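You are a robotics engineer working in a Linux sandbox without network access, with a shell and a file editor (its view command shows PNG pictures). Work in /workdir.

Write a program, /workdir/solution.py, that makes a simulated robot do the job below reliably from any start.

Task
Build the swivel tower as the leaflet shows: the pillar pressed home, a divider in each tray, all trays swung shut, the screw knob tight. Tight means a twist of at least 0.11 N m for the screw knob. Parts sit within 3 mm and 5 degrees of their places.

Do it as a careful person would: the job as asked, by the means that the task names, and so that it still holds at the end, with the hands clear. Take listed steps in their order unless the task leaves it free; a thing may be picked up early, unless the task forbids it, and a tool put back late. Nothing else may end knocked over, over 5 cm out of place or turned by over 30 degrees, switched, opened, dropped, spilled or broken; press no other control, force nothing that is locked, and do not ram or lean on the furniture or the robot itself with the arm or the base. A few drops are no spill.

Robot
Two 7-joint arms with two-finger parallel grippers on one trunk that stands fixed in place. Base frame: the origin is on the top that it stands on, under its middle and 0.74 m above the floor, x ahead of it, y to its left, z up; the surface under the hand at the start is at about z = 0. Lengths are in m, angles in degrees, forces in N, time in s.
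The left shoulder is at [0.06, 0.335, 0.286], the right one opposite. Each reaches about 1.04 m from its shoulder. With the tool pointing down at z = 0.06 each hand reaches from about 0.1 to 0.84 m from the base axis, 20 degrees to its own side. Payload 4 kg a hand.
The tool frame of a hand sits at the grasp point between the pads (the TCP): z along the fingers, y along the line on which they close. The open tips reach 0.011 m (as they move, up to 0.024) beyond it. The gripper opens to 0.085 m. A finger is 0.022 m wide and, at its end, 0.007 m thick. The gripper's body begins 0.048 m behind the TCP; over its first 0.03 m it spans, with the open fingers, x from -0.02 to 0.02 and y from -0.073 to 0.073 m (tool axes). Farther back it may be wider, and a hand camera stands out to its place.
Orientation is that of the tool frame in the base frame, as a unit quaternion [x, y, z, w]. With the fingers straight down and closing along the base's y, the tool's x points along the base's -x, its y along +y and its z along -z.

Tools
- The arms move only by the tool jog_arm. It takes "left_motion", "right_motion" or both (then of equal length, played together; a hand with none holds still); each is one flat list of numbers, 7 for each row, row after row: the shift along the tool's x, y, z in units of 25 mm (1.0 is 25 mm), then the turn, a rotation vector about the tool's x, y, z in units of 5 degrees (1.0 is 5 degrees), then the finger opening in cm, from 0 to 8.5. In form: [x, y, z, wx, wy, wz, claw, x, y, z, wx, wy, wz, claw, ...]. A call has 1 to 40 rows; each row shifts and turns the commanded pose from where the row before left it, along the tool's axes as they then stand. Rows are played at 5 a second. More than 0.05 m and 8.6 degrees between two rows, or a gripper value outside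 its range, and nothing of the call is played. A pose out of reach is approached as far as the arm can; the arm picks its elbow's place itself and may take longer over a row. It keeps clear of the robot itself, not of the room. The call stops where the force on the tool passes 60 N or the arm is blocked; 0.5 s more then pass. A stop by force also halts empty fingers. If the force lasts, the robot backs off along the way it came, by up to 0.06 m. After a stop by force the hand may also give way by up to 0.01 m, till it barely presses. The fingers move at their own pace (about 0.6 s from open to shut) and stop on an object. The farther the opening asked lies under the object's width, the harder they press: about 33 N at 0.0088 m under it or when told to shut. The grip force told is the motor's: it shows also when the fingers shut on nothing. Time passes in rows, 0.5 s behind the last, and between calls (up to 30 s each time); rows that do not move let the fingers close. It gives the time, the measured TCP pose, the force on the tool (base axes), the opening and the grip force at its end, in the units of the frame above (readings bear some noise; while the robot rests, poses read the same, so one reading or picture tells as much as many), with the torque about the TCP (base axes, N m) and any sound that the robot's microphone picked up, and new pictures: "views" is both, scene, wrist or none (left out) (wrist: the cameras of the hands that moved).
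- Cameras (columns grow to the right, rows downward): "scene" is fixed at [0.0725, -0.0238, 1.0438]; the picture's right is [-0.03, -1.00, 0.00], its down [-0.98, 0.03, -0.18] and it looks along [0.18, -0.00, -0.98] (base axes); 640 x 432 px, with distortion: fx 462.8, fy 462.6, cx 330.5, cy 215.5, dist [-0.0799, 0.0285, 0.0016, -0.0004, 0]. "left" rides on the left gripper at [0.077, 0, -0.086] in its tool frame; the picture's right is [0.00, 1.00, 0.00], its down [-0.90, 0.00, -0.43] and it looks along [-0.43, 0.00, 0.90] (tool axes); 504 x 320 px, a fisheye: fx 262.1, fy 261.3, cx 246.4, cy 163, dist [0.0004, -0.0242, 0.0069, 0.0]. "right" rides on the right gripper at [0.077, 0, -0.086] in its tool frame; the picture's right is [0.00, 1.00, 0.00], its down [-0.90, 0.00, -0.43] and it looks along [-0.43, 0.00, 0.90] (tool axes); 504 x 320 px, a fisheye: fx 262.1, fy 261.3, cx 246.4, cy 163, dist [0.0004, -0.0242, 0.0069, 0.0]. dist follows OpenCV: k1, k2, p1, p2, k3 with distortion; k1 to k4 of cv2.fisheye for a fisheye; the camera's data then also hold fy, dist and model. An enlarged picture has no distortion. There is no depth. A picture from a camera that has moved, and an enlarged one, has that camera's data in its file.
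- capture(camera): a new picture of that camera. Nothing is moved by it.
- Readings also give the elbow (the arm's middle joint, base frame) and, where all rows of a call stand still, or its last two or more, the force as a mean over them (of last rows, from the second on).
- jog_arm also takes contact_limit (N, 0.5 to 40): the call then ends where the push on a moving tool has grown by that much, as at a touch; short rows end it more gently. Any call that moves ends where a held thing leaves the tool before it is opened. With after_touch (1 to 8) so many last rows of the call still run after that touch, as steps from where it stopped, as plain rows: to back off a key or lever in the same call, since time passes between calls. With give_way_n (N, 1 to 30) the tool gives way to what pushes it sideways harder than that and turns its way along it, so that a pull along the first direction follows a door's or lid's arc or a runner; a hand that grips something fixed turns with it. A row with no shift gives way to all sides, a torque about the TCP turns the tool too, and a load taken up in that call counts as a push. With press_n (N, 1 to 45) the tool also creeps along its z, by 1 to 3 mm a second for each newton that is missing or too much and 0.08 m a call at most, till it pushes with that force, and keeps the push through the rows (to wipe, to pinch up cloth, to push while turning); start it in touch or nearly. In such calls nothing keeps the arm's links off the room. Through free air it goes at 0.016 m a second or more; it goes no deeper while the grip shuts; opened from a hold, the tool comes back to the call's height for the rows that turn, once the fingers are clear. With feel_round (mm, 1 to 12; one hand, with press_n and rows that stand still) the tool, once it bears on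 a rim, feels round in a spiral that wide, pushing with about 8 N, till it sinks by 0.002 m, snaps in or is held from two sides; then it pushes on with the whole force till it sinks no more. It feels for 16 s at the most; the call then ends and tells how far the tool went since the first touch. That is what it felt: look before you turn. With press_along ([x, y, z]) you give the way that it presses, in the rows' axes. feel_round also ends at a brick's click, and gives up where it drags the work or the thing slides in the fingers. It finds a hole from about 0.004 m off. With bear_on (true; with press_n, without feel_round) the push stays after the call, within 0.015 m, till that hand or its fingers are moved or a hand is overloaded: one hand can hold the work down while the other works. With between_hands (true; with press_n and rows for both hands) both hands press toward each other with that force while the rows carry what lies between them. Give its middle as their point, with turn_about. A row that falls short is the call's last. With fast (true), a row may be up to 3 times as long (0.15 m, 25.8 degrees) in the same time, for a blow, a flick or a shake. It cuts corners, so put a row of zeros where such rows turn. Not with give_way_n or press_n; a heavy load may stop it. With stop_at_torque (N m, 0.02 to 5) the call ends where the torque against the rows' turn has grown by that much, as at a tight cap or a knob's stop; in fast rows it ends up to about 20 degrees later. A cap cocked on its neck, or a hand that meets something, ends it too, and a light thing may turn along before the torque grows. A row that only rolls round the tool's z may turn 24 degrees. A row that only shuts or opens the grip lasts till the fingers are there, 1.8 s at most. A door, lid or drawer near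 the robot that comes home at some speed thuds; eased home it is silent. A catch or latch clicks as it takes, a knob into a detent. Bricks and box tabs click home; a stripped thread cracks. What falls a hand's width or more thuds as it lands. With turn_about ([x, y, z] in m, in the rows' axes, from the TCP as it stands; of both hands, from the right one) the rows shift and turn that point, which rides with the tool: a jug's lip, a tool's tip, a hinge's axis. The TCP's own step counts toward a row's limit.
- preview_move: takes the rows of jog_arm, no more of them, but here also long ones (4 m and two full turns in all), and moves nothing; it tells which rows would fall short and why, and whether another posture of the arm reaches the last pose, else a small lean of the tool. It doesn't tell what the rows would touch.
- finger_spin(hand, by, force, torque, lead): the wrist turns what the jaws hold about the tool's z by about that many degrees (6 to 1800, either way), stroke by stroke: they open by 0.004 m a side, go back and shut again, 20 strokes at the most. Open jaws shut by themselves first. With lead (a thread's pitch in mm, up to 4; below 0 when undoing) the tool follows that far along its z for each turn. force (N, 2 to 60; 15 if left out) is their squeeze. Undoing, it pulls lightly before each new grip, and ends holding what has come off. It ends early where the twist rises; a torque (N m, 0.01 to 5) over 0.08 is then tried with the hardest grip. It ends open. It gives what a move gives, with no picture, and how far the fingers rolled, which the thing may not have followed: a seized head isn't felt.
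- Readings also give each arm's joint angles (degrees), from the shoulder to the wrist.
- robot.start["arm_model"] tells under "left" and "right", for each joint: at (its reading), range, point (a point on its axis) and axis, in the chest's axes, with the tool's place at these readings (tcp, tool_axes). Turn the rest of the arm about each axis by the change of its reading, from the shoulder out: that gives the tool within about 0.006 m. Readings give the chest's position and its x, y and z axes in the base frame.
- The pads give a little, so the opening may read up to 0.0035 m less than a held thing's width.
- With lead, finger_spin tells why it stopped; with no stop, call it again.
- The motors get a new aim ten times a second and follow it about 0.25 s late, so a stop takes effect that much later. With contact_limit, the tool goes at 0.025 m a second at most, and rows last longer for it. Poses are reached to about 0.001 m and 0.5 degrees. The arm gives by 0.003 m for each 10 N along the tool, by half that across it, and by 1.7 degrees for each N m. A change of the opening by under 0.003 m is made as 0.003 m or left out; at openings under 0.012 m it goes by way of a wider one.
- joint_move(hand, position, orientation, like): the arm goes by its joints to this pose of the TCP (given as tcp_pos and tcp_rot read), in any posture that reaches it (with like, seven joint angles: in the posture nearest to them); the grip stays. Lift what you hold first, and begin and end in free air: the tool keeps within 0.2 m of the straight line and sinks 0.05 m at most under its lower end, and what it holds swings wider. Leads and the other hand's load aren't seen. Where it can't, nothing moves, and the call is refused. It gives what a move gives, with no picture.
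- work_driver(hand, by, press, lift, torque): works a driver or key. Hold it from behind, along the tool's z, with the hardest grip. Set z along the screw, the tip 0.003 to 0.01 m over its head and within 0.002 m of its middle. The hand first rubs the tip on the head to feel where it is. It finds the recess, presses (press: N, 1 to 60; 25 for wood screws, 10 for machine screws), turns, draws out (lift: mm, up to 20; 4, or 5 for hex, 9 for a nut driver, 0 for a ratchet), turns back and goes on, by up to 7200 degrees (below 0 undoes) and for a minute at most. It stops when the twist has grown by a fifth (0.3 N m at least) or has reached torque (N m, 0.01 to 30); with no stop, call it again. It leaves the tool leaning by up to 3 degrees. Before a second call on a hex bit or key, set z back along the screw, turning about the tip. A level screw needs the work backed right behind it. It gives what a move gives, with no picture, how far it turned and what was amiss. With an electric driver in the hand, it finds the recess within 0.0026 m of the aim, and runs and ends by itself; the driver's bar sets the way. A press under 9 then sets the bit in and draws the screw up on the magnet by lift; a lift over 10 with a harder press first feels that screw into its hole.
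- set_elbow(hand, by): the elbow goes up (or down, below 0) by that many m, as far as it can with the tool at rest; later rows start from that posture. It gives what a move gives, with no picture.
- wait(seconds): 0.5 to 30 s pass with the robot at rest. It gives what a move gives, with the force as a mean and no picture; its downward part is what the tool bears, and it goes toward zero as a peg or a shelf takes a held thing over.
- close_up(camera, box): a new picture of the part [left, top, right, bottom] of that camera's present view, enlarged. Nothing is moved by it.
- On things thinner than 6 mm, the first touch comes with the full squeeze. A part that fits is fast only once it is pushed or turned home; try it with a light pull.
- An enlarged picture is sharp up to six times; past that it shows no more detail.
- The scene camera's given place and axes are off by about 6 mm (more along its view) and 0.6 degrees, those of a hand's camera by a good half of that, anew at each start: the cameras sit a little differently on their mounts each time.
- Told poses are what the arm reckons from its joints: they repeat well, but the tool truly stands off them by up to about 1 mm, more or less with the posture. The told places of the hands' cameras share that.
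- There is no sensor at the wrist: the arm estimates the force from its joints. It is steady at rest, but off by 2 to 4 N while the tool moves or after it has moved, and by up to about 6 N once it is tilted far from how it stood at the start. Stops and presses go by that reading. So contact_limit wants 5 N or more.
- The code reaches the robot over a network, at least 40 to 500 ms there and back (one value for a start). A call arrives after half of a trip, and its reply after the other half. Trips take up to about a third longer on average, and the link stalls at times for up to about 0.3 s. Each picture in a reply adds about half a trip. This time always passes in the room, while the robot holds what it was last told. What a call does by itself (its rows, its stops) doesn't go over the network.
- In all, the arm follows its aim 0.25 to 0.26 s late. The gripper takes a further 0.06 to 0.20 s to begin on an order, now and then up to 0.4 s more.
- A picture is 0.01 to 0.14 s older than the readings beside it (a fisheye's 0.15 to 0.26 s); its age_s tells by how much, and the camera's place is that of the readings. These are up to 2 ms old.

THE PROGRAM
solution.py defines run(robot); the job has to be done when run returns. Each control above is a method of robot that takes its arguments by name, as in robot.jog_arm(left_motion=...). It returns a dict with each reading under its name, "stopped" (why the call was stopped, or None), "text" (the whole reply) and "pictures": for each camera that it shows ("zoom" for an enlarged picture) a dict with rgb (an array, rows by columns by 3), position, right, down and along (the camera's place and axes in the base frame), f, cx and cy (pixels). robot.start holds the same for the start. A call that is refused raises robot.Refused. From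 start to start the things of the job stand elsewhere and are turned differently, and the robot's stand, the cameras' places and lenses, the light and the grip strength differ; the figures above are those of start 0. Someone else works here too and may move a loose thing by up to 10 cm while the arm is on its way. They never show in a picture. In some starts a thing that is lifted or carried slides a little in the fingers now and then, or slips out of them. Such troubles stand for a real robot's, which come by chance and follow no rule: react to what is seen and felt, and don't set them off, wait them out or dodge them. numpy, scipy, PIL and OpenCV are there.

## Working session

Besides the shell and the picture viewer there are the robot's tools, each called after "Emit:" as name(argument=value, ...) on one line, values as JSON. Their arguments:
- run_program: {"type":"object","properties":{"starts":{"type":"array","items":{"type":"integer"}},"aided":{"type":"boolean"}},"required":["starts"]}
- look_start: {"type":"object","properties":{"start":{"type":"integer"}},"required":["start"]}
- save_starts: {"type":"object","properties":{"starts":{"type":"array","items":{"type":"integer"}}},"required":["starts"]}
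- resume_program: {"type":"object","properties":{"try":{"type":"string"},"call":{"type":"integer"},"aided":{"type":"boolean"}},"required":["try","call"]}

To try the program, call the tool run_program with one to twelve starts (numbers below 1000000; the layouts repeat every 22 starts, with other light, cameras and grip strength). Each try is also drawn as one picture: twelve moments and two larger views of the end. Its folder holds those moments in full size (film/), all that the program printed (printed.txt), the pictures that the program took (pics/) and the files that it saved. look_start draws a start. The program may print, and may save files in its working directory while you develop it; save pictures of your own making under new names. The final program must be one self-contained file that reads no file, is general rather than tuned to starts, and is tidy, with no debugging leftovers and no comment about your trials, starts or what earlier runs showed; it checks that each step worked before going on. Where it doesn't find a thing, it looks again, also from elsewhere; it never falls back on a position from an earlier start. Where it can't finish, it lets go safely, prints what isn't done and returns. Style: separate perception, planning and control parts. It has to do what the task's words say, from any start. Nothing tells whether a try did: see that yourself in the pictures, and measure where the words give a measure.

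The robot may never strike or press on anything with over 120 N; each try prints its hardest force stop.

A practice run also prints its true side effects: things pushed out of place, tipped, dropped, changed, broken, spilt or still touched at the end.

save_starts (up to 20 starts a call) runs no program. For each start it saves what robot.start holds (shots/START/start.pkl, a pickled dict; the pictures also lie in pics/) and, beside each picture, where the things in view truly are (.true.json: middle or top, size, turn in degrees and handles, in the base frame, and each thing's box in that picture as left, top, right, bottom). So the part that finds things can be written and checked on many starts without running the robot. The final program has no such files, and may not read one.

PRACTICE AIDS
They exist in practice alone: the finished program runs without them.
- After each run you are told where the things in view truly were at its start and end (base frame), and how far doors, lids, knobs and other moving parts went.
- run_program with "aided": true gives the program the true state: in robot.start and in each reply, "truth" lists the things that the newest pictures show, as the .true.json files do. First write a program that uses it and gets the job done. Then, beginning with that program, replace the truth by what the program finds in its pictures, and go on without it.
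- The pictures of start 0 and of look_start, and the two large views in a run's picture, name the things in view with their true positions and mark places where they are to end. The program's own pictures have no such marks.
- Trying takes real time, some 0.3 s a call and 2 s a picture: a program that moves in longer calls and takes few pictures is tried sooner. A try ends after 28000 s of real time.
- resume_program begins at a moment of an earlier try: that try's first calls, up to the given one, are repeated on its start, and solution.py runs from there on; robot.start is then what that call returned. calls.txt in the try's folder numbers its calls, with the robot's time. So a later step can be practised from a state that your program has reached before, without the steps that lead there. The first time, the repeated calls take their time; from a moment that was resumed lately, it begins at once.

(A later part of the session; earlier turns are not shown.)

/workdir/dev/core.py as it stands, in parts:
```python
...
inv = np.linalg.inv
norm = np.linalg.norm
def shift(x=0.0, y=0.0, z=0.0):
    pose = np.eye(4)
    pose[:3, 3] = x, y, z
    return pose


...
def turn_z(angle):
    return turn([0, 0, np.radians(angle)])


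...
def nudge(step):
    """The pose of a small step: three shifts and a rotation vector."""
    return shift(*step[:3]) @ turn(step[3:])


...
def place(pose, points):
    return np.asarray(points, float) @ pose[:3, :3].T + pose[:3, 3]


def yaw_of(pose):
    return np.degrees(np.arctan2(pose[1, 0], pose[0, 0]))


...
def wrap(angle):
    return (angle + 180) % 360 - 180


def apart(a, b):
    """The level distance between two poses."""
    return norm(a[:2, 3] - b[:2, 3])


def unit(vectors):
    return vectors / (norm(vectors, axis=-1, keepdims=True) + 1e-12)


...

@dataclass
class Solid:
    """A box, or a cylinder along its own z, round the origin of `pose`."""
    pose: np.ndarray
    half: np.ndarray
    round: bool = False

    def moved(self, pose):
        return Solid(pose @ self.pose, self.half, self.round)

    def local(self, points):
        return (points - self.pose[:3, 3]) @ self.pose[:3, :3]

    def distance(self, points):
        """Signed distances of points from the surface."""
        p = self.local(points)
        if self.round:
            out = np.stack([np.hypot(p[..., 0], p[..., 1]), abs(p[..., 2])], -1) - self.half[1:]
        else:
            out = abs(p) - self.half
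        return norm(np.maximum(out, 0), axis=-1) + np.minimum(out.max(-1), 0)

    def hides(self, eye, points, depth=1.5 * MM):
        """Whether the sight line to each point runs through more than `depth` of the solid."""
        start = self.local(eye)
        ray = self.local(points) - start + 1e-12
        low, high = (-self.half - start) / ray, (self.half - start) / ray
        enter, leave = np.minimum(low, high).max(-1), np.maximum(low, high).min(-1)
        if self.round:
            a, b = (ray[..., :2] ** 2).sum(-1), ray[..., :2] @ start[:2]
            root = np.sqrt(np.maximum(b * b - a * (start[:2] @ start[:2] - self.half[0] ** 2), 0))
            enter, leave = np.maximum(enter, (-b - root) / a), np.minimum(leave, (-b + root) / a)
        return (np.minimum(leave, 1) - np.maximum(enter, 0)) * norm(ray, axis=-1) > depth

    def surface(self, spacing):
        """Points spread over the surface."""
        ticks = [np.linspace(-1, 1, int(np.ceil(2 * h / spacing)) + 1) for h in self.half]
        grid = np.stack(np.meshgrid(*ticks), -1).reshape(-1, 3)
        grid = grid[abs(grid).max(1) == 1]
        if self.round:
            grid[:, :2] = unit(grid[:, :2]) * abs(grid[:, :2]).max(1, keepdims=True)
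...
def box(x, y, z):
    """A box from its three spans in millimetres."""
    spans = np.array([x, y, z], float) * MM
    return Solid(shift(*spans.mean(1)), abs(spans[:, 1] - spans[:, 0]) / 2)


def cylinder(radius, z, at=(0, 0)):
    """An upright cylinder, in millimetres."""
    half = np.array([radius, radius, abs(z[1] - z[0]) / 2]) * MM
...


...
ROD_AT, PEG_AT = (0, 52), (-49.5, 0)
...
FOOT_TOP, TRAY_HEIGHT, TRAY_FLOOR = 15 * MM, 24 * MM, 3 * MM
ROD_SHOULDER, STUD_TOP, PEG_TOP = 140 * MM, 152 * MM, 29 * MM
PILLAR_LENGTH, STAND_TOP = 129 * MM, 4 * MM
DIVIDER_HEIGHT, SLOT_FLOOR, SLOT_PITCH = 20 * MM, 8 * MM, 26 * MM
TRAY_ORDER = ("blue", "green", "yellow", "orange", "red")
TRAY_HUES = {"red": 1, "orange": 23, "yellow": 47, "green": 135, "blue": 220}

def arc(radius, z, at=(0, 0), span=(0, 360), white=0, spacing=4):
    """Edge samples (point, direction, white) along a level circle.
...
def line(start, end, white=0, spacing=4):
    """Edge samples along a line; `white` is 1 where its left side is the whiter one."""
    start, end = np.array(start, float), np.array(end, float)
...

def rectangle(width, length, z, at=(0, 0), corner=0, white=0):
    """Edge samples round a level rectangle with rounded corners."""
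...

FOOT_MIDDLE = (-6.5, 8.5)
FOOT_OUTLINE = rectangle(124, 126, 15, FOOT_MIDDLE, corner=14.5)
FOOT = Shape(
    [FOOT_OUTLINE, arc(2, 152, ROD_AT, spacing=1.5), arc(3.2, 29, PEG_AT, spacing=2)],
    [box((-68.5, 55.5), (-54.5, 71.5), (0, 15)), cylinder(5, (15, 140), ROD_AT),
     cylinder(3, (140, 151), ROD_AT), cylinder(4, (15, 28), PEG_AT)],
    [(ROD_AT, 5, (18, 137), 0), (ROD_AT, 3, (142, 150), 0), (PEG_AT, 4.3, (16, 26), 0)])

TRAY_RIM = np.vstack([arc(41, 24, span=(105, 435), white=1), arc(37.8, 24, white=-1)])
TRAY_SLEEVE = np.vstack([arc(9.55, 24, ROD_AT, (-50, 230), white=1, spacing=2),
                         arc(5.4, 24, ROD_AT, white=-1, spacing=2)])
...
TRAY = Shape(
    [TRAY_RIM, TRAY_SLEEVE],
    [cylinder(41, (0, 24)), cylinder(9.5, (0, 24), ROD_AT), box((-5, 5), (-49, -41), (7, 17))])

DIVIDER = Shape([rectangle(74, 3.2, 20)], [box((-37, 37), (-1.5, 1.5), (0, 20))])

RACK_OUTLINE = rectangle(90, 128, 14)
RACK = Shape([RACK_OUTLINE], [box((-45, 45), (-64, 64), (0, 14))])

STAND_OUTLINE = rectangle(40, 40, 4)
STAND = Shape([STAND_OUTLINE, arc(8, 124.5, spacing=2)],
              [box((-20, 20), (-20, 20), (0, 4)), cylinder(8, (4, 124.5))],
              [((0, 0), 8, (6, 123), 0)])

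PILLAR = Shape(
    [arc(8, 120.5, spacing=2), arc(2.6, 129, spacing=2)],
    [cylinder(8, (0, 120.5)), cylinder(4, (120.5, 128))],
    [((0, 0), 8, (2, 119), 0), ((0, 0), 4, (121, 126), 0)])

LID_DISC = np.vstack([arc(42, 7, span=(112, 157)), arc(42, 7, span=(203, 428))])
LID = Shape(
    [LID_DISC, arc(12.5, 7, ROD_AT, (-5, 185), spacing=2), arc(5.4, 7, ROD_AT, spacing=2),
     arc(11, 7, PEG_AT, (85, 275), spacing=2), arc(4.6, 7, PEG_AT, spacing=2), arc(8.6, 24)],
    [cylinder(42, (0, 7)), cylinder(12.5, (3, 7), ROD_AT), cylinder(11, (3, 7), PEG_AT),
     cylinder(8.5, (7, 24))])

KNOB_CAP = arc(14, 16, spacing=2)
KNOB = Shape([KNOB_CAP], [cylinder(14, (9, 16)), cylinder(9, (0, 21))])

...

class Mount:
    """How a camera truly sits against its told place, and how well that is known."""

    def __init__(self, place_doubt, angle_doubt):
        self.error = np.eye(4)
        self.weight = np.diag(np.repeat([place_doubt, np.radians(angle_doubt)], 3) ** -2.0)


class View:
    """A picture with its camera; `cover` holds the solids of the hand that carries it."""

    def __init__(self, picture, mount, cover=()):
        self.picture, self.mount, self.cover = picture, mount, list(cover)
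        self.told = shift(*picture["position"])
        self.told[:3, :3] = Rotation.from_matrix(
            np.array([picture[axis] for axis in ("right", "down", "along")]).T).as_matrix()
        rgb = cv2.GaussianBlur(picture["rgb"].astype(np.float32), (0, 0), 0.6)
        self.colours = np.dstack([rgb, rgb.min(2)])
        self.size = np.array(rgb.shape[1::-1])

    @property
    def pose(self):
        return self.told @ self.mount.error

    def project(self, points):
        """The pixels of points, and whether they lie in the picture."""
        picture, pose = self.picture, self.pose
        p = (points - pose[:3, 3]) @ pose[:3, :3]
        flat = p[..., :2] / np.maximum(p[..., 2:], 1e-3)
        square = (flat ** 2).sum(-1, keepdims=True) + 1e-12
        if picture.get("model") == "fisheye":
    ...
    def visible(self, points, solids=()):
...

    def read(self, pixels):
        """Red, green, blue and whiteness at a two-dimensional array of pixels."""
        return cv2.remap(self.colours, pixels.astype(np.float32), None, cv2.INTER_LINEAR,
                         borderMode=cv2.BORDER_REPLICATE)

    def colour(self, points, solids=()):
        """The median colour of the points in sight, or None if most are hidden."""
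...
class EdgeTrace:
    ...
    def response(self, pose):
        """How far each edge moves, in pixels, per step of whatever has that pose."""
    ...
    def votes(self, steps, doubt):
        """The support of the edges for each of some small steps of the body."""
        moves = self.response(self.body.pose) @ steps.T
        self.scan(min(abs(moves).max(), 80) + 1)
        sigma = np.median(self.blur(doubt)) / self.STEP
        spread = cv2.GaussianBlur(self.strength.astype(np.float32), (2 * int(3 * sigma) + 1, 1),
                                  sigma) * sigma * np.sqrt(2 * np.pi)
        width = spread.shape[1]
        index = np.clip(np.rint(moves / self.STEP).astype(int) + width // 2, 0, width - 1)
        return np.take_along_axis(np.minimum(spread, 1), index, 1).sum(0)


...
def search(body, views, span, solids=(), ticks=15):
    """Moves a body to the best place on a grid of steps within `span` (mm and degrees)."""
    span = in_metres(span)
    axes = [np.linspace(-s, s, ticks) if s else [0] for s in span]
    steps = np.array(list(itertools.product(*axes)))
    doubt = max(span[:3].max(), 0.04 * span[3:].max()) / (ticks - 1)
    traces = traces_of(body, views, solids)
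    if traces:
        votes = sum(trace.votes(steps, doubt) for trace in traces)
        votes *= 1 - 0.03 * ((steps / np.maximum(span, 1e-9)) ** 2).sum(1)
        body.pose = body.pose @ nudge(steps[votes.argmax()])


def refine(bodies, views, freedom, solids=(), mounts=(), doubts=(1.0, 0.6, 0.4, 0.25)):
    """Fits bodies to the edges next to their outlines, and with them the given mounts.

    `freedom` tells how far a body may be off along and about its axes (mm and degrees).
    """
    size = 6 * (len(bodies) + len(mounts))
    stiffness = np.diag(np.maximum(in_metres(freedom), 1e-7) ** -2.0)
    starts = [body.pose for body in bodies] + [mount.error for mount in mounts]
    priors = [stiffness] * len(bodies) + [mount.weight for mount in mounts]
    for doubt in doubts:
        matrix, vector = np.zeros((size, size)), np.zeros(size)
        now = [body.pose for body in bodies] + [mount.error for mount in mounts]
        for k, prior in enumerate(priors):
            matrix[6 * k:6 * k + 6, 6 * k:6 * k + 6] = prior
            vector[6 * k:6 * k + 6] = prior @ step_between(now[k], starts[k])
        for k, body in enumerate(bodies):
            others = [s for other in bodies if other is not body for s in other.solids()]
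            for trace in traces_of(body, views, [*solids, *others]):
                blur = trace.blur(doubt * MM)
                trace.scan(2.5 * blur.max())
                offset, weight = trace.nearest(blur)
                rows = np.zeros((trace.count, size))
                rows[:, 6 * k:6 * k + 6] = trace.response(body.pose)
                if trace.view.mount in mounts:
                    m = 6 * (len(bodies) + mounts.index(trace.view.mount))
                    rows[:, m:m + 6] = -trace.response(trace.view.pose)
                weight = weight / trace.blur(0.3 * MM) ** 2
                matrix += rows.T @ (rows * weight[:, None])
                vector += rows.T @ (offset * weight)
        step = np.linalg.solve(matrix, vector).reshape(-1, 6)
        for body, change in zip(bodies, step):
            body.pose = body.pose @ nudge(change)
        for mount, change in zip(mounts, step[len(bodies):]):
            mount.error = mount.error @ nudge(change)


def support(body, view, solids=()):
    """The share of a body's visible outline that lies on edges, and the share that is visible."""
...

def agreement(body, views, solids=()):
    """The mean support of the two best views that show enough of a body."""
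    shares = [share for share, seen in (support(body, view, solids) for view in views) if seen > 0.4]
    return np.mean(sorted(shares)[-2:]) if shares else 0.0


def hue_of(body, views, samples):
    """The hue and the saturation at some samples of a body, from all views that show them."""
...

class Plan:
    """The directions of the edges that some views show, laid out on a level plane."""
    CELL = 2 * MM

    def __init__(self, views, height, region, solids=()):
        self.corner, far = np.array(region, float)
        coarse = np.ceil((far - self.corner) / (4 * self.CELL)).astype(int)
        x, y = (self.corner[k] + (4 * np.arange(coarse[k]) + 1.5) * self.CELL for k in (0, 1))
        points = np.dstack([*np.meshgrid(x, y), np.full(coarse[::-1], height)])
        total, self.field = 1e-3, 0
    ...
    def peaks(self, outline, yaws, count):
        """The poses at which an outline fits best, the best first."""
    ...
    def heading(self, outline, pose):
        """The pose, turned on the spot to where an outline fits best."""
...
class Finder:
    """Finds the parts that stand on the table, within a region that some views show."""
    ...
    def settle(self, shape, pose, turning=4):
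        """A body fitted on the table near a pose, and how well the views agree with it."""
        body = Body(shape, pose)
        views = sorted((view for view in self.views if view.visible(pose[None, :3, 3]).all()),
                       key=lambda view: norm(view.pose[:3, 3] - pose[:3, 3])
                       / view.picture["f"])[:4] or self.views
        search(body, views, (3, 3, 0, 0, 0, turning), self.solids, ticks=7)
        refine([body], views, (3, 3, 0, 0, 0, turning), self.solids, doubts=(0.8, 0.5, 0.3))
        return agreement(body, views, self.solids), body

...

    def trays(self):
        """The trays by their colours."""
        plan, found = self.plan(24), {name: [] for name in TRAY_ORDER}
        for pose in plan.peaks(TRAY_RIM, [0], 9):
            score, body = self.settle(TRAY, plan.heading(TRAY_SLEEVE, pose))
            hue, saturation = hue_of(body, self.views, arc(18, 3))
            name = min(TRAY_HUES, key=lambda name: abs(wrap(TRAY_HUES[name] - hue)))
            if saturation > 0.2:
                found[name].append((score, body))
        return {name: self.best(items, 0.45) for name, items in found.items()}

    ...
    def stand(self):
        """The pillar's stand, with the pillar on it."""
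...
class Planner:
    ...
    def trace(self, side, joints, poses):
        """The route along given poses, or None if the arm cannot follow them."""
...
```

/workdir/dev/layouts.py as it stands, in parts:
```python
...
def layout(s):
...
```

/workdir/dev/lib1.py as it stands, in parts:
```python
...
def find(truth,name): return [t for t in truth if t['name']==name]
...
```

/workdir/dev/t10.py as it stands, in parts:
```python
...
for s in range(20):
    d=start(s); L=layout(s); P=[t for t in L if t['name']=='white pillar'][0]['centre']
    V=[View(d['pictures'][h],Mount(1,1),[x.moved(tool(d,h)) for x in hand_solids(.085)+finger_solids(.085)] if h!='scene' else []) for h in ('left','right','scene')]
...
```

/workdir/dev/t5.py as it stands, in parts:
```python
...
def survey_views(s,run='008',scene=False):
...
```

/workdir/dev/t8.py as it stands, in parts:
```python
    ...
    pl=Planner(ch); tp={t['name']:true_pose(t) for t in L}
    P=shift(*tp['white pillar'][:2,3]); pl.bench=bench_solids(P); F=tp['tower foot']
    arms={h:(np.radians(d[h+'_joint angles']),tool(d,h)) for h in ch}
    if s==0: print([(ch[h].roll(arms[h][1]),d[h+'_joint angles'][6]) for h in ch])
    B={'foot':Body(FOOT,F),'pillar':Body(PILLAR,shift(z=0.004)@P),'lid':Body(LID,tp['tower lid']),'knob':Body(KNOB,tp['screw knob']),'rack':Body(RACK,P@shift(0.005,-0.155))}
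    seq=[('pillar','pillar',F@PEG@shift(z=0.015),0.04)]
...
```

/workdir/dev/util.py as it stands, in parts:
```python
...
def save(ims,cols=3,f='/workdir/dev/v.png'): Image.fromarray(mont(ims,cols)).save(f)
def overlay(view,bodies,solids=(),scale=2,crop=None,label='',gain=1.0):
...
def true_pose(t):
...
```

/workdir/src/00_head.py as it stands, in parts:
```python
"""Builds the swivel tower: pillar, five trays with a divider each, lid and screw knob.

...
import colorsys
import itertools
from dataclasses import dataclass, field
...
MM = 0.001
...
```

View /workdir/dev/v.png

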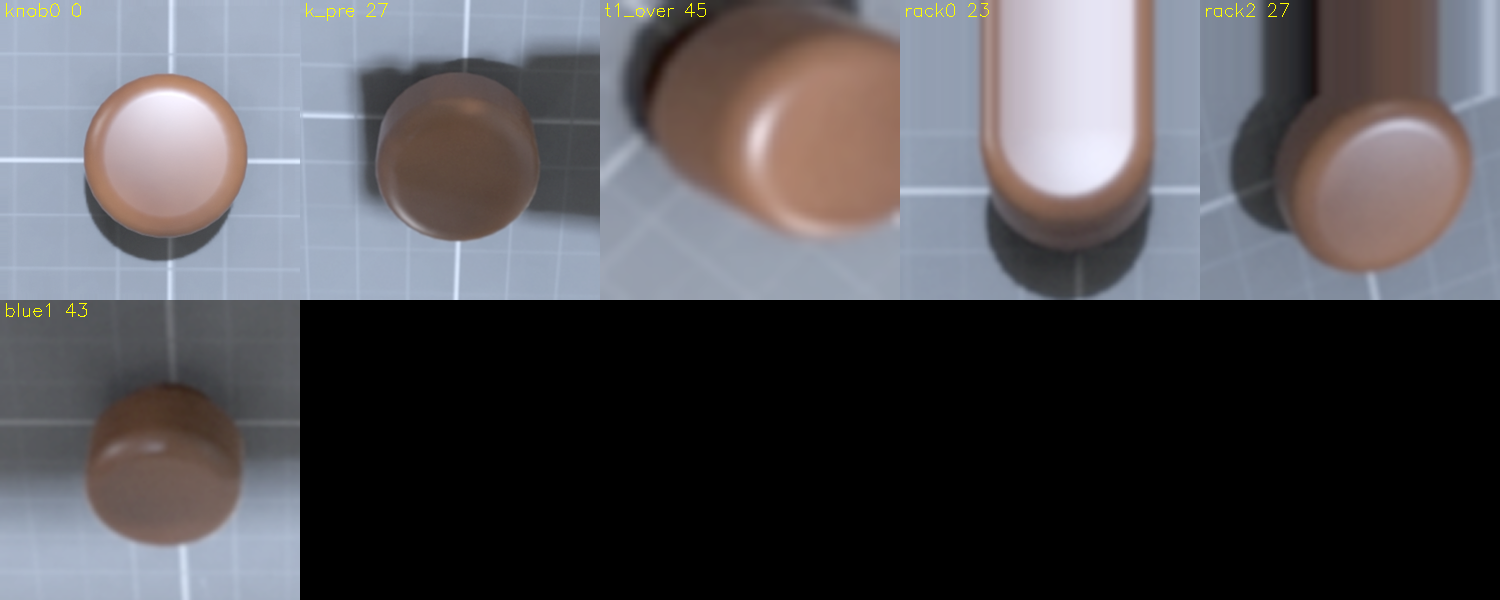

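```bash
cd /workdir && python3 - <<'E'
import re
def sub(path,a,b,n=1):
    s=open(path).read(); assert s.count(a)>=1,(path,a); open(path,'w').write(s.replace(a,b) if n==0 else s.replace(a,b,n))
G='src/10_geometry.py'; S='src/20_shapes.py'; P='src/30_perception.py'; L='src/40_planning.py'
sub(G,'''def unit(vectors):''','''def levelled(pose, height=0.0):
    """The pose without its tilt, at a given height."""
    return shift(*pose[:2, 3], height) @ turn_z(yaw_of(pose))


def unit(vectors):''')
# ---- shapes
s=open(S).read()
a=s.index('@dataclass\nclass Shape:'); b=s.index('FOOT_MIDDLE =')
s=s[:a]+'''@dataclass
class Post:
    """A bare upright cylinder, which shows as two lines."""
    radius: float
    span: tuple
    at: tuple = (0, 0)

    def samples(self, eye):
        toward = eye[:2] / MM - self.at
        lean = np.arccos(min(self.radius / norm(toward), 1))
        angles = np.arctan2(toward[1], toward[0]) + np.array([lean, -lean])
        sides = np.array(self.at) + self.radius * np.c_[np.cos(angles), np.sin(angles)]
        return np.vstack([line([*side, self.span[0]], [*side, self.span[1]]) for side in sides])


@dataclass
class Cap:
    """A short upright cylinder with rounded edges, which shows as one closed curve."""
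    radius: float
    span: tuple
    rounding: float

    def samples(self, eye):
        ring = arc(self.radius - self.rounding, np.mean(self.span), spacing=1.5)
        points, out = ring[:, :3], unit(ring[:, :3] * [1, 1, 0])
        sight = unit(eye - points)
        normal = unit(out * sight[:, 2:] - np.outer((out * sight).sum(1), [0, 0, 1]))
        rise = np.sign(normal[:, 2]) * (np.ptp(self.span) / 2 - self.rounding)
        points = points + (np.outer(rise, [0, 0, 1]) + normal * self.rounding) * MM
        return np.c_[points, np.cross(sight, normal), ring[:, 6]]


@dataclass
class Shape:
    """What a part looks like and the room that it takes."""
    edges: list                                  # sharp edges, as arrays of samples
    solids: list
    curved: list = field(default_factory=list)   # posts and caps

    def samples(self, eye):
        """All edge samples as seen from `eye`, a point in the shape's frame."""
        return np.vstack([*self.edges, *(surface.samples(eye) for surface in self.curved)])

    def skin(self):
        """A few points that span the shape."""
        return np.vstack([solid.surface(0.025) for solid in self.solids])


@dataclass
class Piece:
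    """The outline of a shape that sits at a pose within another shape."""
    shape: Shape
    pose: np.ndarray

    def samples(self, eye):
        samples = self.shape.samples(place(inv(self.pose), eye))
        return np.c_[place(self.pose, samples[:, :3]), samples[:, 3:6] @ self.pose[:3, :3].T,
                     samples[:, 6]]


'''+s[b:]
s=s.replace('# posts and caps','# posts, caps and pieces')
s=s.replace("[(ROD_AT, 5, (18, 137), 0), (ROD_AT, 3, (142, 150), 0), (PEG_AT, 4.3, (16, 26), 0)])","[Post(5, (18, 137), ROD_AT), Post(3, (142, 150), ROD_AT), Post(4.3, (16, 26), PEG_AT)])")
a=s.index('DIVIDER = Shape'); b=s.index('LID_DISC =')
s=s[:a]+'''DIVIDER = Shape(
    [line((-37, y, 20), (37, y, 20)) for y in (-1.55, 1.55)]
    + [line((x, -1.2, 20), (x, 1.2, 20), spacing=0.4) for x in (-37, 37)],
    [box((-37, 37), (-1.5, 1.5), (0, 20))])

SLOT_LINES = np.vstack([line((-37, y, 28), (37, y, 28)) for y in range(-52, 53, 26)])
RACK = Shape([rectangle(90, 128, 14)], [box((-45, 45), (-64, 64), (0, 14))])

STAND_OUTLINE = rectangle(40, 40, 4)
STAND = Shape([STAND_OUTLINE], [box((-20, 20), (-20, 20), (0, 4)), cylinder(4, (4, 18))])

PILLAR = Shape(
    [arc(8, 120.5, spacing=2), arc(2.6, 129, spacing=2), arc(8, 0.3, spacing=1.5)],
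    [cylinder(8, (0, 120.5)), cylinder(4, (120.5, 128))],
    [Post(8, (2, 119)), Post(4, (121, 126))])

'''+s[b:]
s=s.replace('''KNOB_CAP = arc(14, 16, spacing=2)
KNOB = Shape([KNOB_CAP], [cylinder(14, (9, 16)), cylinder(9, (0, 21))])''','''KNOB = Shape([], [cylinder(13, (10, 19)), cylinder(9, (0, 21))], [Cap(14, (8, 21), 3)])''')
s=s.replace('''TRAY_ORDER = ("blue", "green", "yellow", "orange", "red")
TRAY_HUES = {"red": 1, "orange": 23, "yellow": 47, "green": 135, "blue": 220}''','''LID_SEAT, KNOB_SEAT = 132 * MM, 139 * MM
TRAY_HUES = {"blue tray": 220, "green tray": 135, "yellow tray": 47, "orange tray": 23,
             "red tray": 1}''')
s=s.replace('''ROD_SHOULDER, STUD_TOP, PEG_TOP = 140 * MM, 152 * MM, 29 * MM
PILLAR_LENGTH, STAND_TOP = 129 * MM, 4 * MM
DIVIDER_HEIGHT, SLOT_FLOOR, SLOT_PITCH = 20 * MM, 8 * MM, 26 * MM''','''ROD_SHOULDER, STUD_TOP, PEG_TOP = 140 * MM, 152 * MM, 29 * MM
STAND_TOP, SLOT_FLOOR, SLOT_PITCH = 4 * MM, 8 * MM, 26 * MM''')
open(S,'w').write(s)

# ---- perception
s=open(P).read()
a=s.index('@dataclass\nclass Body:'); b=s.index('class Mount:')
s=s[:a]+'''@dataclass(eq=False)
class Body:
    """A shape at a pose; fits move it along and about the axes of `pivot`, a pose within it."""
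    shape: Shape
    pose: np.ndarray
    pivot: np.ndarray = field(default_factory=shift)

    @property
    def frame(self):
        return self.pose @ self.pivot

    def step(self, change):
        self.pose = self.frame @ nudge(change) @ inv(self.pivot)

    def solids(self):
        return [solid.moved(self.pose) for solid in self.shape.solids]

    def skin(self):
        return place(self.pose, self.shape.skin())


def assembly(shown, hidden=()):
    """One shape made of several bodies; the hidden ones add no outlines."""
    return Shape([], [solid for body in (*shown, *hidden) for solid in body.solids()],
                 [Piece(body.shape, body.pose) for body in shown])


'''+s[b:]
a=s.index('class View:'); b=s.index('    @property\n    def pose(self):\n        return self.told')
s=s[:a]+'''def told_pose(picture):
    """The pose of the camera that took a picture: x to the right, y down, z along the view."""
    pose = shift(*picture["position"])
    pose[:3, :3] = Rotation.from_matrix(
        np.array([picture[axis] for axis in ("right", "down", "along")]).T).as_matrix()
    return pose


class Camera:
    """The lens of a picture at a told pose; `cover` holds the solids of the hand that carries it."""

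    def __init__(self, picture, told, mount, cover):
        self.picture, self.told, self.mount, self.cover = picture, told, mount, cover
        self.size = np.array(picture["rgb"].shape[1::-1])

'''+s[b:]
s=s.replace('''    def read(self, pixels):
        """Red''','''
class View(Camera):
    """A camera with the picture that it took."""

    def __init__(self, picture, mount, cover=()):
        super().__init__(picture, told_pose(picture), mount, cover)
        rgb = cv2.GaussianBlur(picture["rgb"].astype(np.float32), (0, 0), 0.6)
        self.colours = np.dstack([rgb, rgb.min(2)])

    def read(self, pixels):
        """Red''')
s=s.replace("moves = self.response(self.body.pose) @ steps.T","moves = self.response(self.body.frame) @ steps.T")
s=s.replace("body.pose = body.pose @ nudge(steps[votes.argmax()])","body.step(steps[votes.argmax()])")
s=s.replace("[body.pose for body in bodies] + [mount.error","[body.frame for body in bodies] + [mount.error")
s=s.replace("= trace.response(body.pose)","= trace.response(body.frame)")
s=s.replace("            body.pose = body.pose @ nudge(change)","            body.step(change)")
s=s.replace('''def agreement(body, views, solids=()):
    """The mean support of the two best views that show enough of a body."""
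    shares = [share for share, seen in (support(body, view, solids) for view in views) if seen > 0.4]
''','''def agreement(body, views, solids=(), least_seen=0.4):
    """The mean support of the two best views that show enough of a body."""
    found = [support(body, view, solids) for view in views]
    shares = [share for share, seen in found if seen > least_seen]
''')
s=s.replace('''class Plan:
''','''def chequering(divider, view, solids=()):
    """How strongly the top edge of a divider shows the light and dark squares of its plies."""
    rows = [place(divider.pose, line((-34, y, 20), (34, y, 20), spacing=0.5)[:, :3])
            for y in (-0.8, 0.8)]
    seen = view.visible(rows[0], solids) & view.visible(rows[1], solids)
    if seen.sum() < 30:
        return 0.0
    left, right = np.log(view.read(view.project(np.array(rows)[:, seen])[0])[..., :3].mean(2) + 8)
    across = left - right
    return float(np.median(abs(across[7:] - across[:-7])))


class Plan:
''')
a=s.index('    def trays(self):')
s=s[:a]+'''    def find(self, name):
        """A part by its name, or None."""
        if name in TRAY_HUES:
            return self.best([(score, body) for score, body, colour in self.trays
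                              if colour == name], 0.33)
        return {"foot": self.foot, "rack": self.rack, "pillar": self.pillar, "lid": self.lid,
                "knob": self.knob}[name]()

    @functools.cached_property
    def trays(self):
        """What may be trays, each with its score and its name by its colour."""
        plan, found = self.plan(24), []
        for pose in plan.peaks(TRAY_RIM, [0], 9):
            score, body = self.settle(TRAY, plan.heading(TRAY_SLEEVE, pose))
            hue, saturation = hue_of(body, self.views, arc(18, 3))
            name = min(TRAY_HUES, key=lambda name: abs(wrap(TRAY_HUES[name] - hue)))
            if saturation > 0.2:
                found.append((score, body, name))
        return found

    def lid(self):
        plan = self.plan(6)
        poses = [plan.heading(np.vstack(LID.edges[:-1]), pose)
                 for pose in plan.peaks(arc(42, 7), [0], 9)]
        found = [self.settle(LID, pose) for pose in poses]
        return self.best([(score, body) for score, body in found
                          if 15 < hue_of(body, self.views, arc(26, 7))[0] < 50], 0.55)

    def foot(self, shape=FOOT):
        square = rectangle(125, 125, 15, corner=14.5)
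        centre = shift(*-np.array(FOOT_MIDDLE) * MM)
        return self.best([self.settle(shape, pose @ turn_z(quarter) @ centre)
                          for pose in self.plan(15).peaks(square, range(0, 90, 5), 3)
                          for quarter in range(0, 360, 90)], 0.5)

    def rack(self):
        return self.best([self.settle(RACK, pose)
                          for pose in self.plan(28).peaks(SLOT_LINES, range(0, 180, 6), 4)], 0.45)

    def pillar(self):
        """The pillar on its stand; the pose is that of the stand."""
        shape = assembly([Body(STAND, shift()), Body(PILLAR, shift(z=STAND_TOP))])
        return self.best([self.settle(shape, pose, 8)
                          for pose in self.plan(6).peaks(STAND_OUTLINE, range(0, 90, 10), 8)], 0.35)

    def knob(self):
        found = []
        for pose in self.plan(15).peaks(arc(14, 15, spacing=2), [0], 10):
            score, body = self.settle(KNOB, pose, 0)
            hue, saturation = hue_of(body, self.views, arc(10, 19, spacing=2))
            if -25 < wrap(hue) < 23 and 0.1 < saturation < 0.7:
                found.append((score, body))
        return self.best(found, 0.3)
'''
s=s.replace("if seen > 0.4]","if seen > least_seen]")
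s=s.replace("return agreement(body, views, self.solids), body","return agreement(body, views, self.solids, 0.25), body")
open(P,'w').write(s)
sub('src/00_head.py','import itertools','import functools\nimport itertools')
E
cat src/*.py > dev/core.py
cat > dev/t7.py <<'E'
from t5 import *
for s in eval(sys.argv[1]):
    V,M=survey_views(s); L=layout(s); t0=time.time()
    ys=[v.pose[1,3] for v in V]; reg=[(-0.06,min(ys)-0.25),(0.72,max(ys)+0.35)]
    rims=Finder(V,reg).rims(); t1=time.time()
    refine(rims,V,(6,6,0,0,0,0),mounts=list(M.values()),doubts=(3,2,1.2,0.7,0.4))
    t2=time.time()
    F=Finder(V,reg); marg=[]
    def best(found,least):
        sc=sorted([round(float(x[0]),2) for x in found],reverse=True); marg.append(sc[:2]); return Finder.best(found,least)
    F.best=best
    R={k.replace(' ',' round '):F.find(k) for k in TRAY_HUES}
    R['tower lid']=F.lid(); R['tower foot']=F.foot(); R['rack']=F.rack(); R['white pillar']=F.pillar(); R['screw knob']=F.knob()
    t3=time.time(); o=f'{s} t {t3-t0:.0f} '
    for (k,b),m in zip(R.items(),marg):
        tp=true_pose([t for t in L if t['name']==k][0]) if k!='rack' else true_pose([t for t in L if t['name']=='white pillar'][0])@shift(0.155,0.005)@turn_z(90)
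        sym={'rack':180,'white pillar':90,'screw knob':1e-9}.get(k,360)
        if 'tray' in k and b is not None and apart(tp,b.pose)<0.003 and m[0]>0.5: continue
        o+=f"{k.split()[0 if 'tray' in k else -1][:3]} "+('MISS' if b is None else f"{apart(tp,b.pose)*1000:.1f}/{(yaw_of(b.pose)-yaw_of(tp)+sym/2)%sym-sym/2:.0f}")+f"{m} "
    print(o)
E
python3 dev/t7.py 'range(1,11)'
```

```text
1 t 5 lid 0.6/-0[0.79, 0.36] foo 1.4/1[0.67, 0.51] rac 1.8/-0[0.64, 0.43] pil 1.1/0[0.56, 0.18] kno 1.2/0[0.66, 0.34] 
2 t 6 lid 1.1/0[0.81, 0.33] foo 2.4/0[0.66, 0.42] rac 2.7/-0[0.67, 0.5] pil 1.8/0[0.57, 0.19] kno 2.7/0[0.67, 0.34] 
3 t 5 lid 1.3/0[0.8, 0.36] foo 1.7/-0[0.74, 0.54] rac 2.4/-0[0.76, 0.52] pil 1.4/-0[0.57, 0.25] kno 2.9/-0[0.61, 0.33] 
4 t 5 gre 3.4/16[0.36, 0.09] lid 0.5/-0[0.75, 0.34] foo 0.9/1[0.67, 0.44] rac 0.4/0[0.79, 0.51] pil 0.5/0[0.56, 0.2] kno 0.5/0[0.66, 0.31] 
5 t 5 lid 0.8/0[0.8, 0.35] foo 0.9/0[0.79, 0.55] rac 5.6/-0[0.54, 0.44] pil 0.6/-0[0.62, 0.21] kno 0.2/-0[0.77, 0.39] 
6 t 5 lid 0.5/0[0.79, 0.35] foo 0.2/1[0.81, 0.49] rac 0.7/-0[0.63, 0.38] pil 0.4/-0[0.64, 0.25] kno 1.1/-0[0.72, 0.42] 
7 t 5 gre 2.5/0[0.5, 0.09] ora 2.0/-17[0.46, 0.22] lid 1.8/-1[0.7, 0.23] foo 1.8/-0[0.61, 0.5] rac 0.4/-0[0.59, 0.38] pil 1.0/0[0.48, 0.16] kno 4.5/0[0.47, 0.28] 
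8 t 6 lid 0.8/-0[0.78, 0.32] foo 1.0/0[0.69, 0.49] rac 0.3/-0[0.83, 0.68] pil 0.4/-0[0.63, 0.25] kno 1.7/0[0.9, 0.31] 
9 t 6 lid 0.8/-0[0.78, 0.34] foo 1.3/0[0.68, 0.51] rac 1.2/-0[0.76, 0.47] pil 0.8/0[0.55, 0.21] kno 100.6/-0[0.53, 0.4] 
10 t 6 lid 2.0/1[0.8, 0.33] foo 0.9/0[0.75, 0.51] rac 5.0/0[0.64, 0.61] pil 1.7/0[0.65, 0.21] kno 2.5/0[0.57] 
```

```bash
cd /workdir && cat > dev/t11.py <<'E'
from t5 import *
s=9
V,M=survey_views(s); L=layout(s)
ys=[v.pose[1,3] for v in V]; reg=[(-0.06,min(ys)-0.25),(0.72,max(ys)+0.35)]
rims=Finder(V,reg).rims(); refine(rims,V,(6,6,0,0,0,0),mounts=list(M.values()),doubts=(3,2,1.2,0.7,0.4))
F=Finder(V,reg); k=F.knob(); t=Body(KNOB,true_pose([t for t in L if t['name']=='screw knob'][0]))
print(k.pose[:3,3],t.pose[:3,3],F.settle(KNOB,t.pose,0)[0],hue_of(t,V,arc(10,19,spacing=2)),hue_of(k,V,arc(10,19,spacing=2)),[round(apart(p,t.pose),3) for p in F.plan(15).peaks(arc(14,15,spacing=2),[0],20)])
ims=[overlay(v,[b],scale=4,crop=240,gain=1.5) for b in (t,k) for v in [v for v in V if v.visible(b.pose[None,:3,3])[0]][:5]]
save(ims,5)
E
python3 dev/t11.py
```

```text
[ 0.225 -0.593  0.   ] [ 0.229 -0.492  0.   ] 0.46014902229388166 (np.float32(6.480074), np.float32(0.2779296)) (np.float32(22.747173), np.float32(0.30551088)) [np.float64(0.004), np.float64(0.213), np.float64(0.356), np.float64(0.099), np.float64(0.529), np.float64(0.313), np.float64(0.477), np.float64(0.185), np.float64(0.592), np.float64(0.136), np.float64(0.328), np.float64(0.539), np.float64(0.625), np.float64(0.287), np.float64(0.284), np.float64(0.436), np.float64(0.345), np.float64(0.222), np.float64(0.177), np.float64(0.128)]
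```

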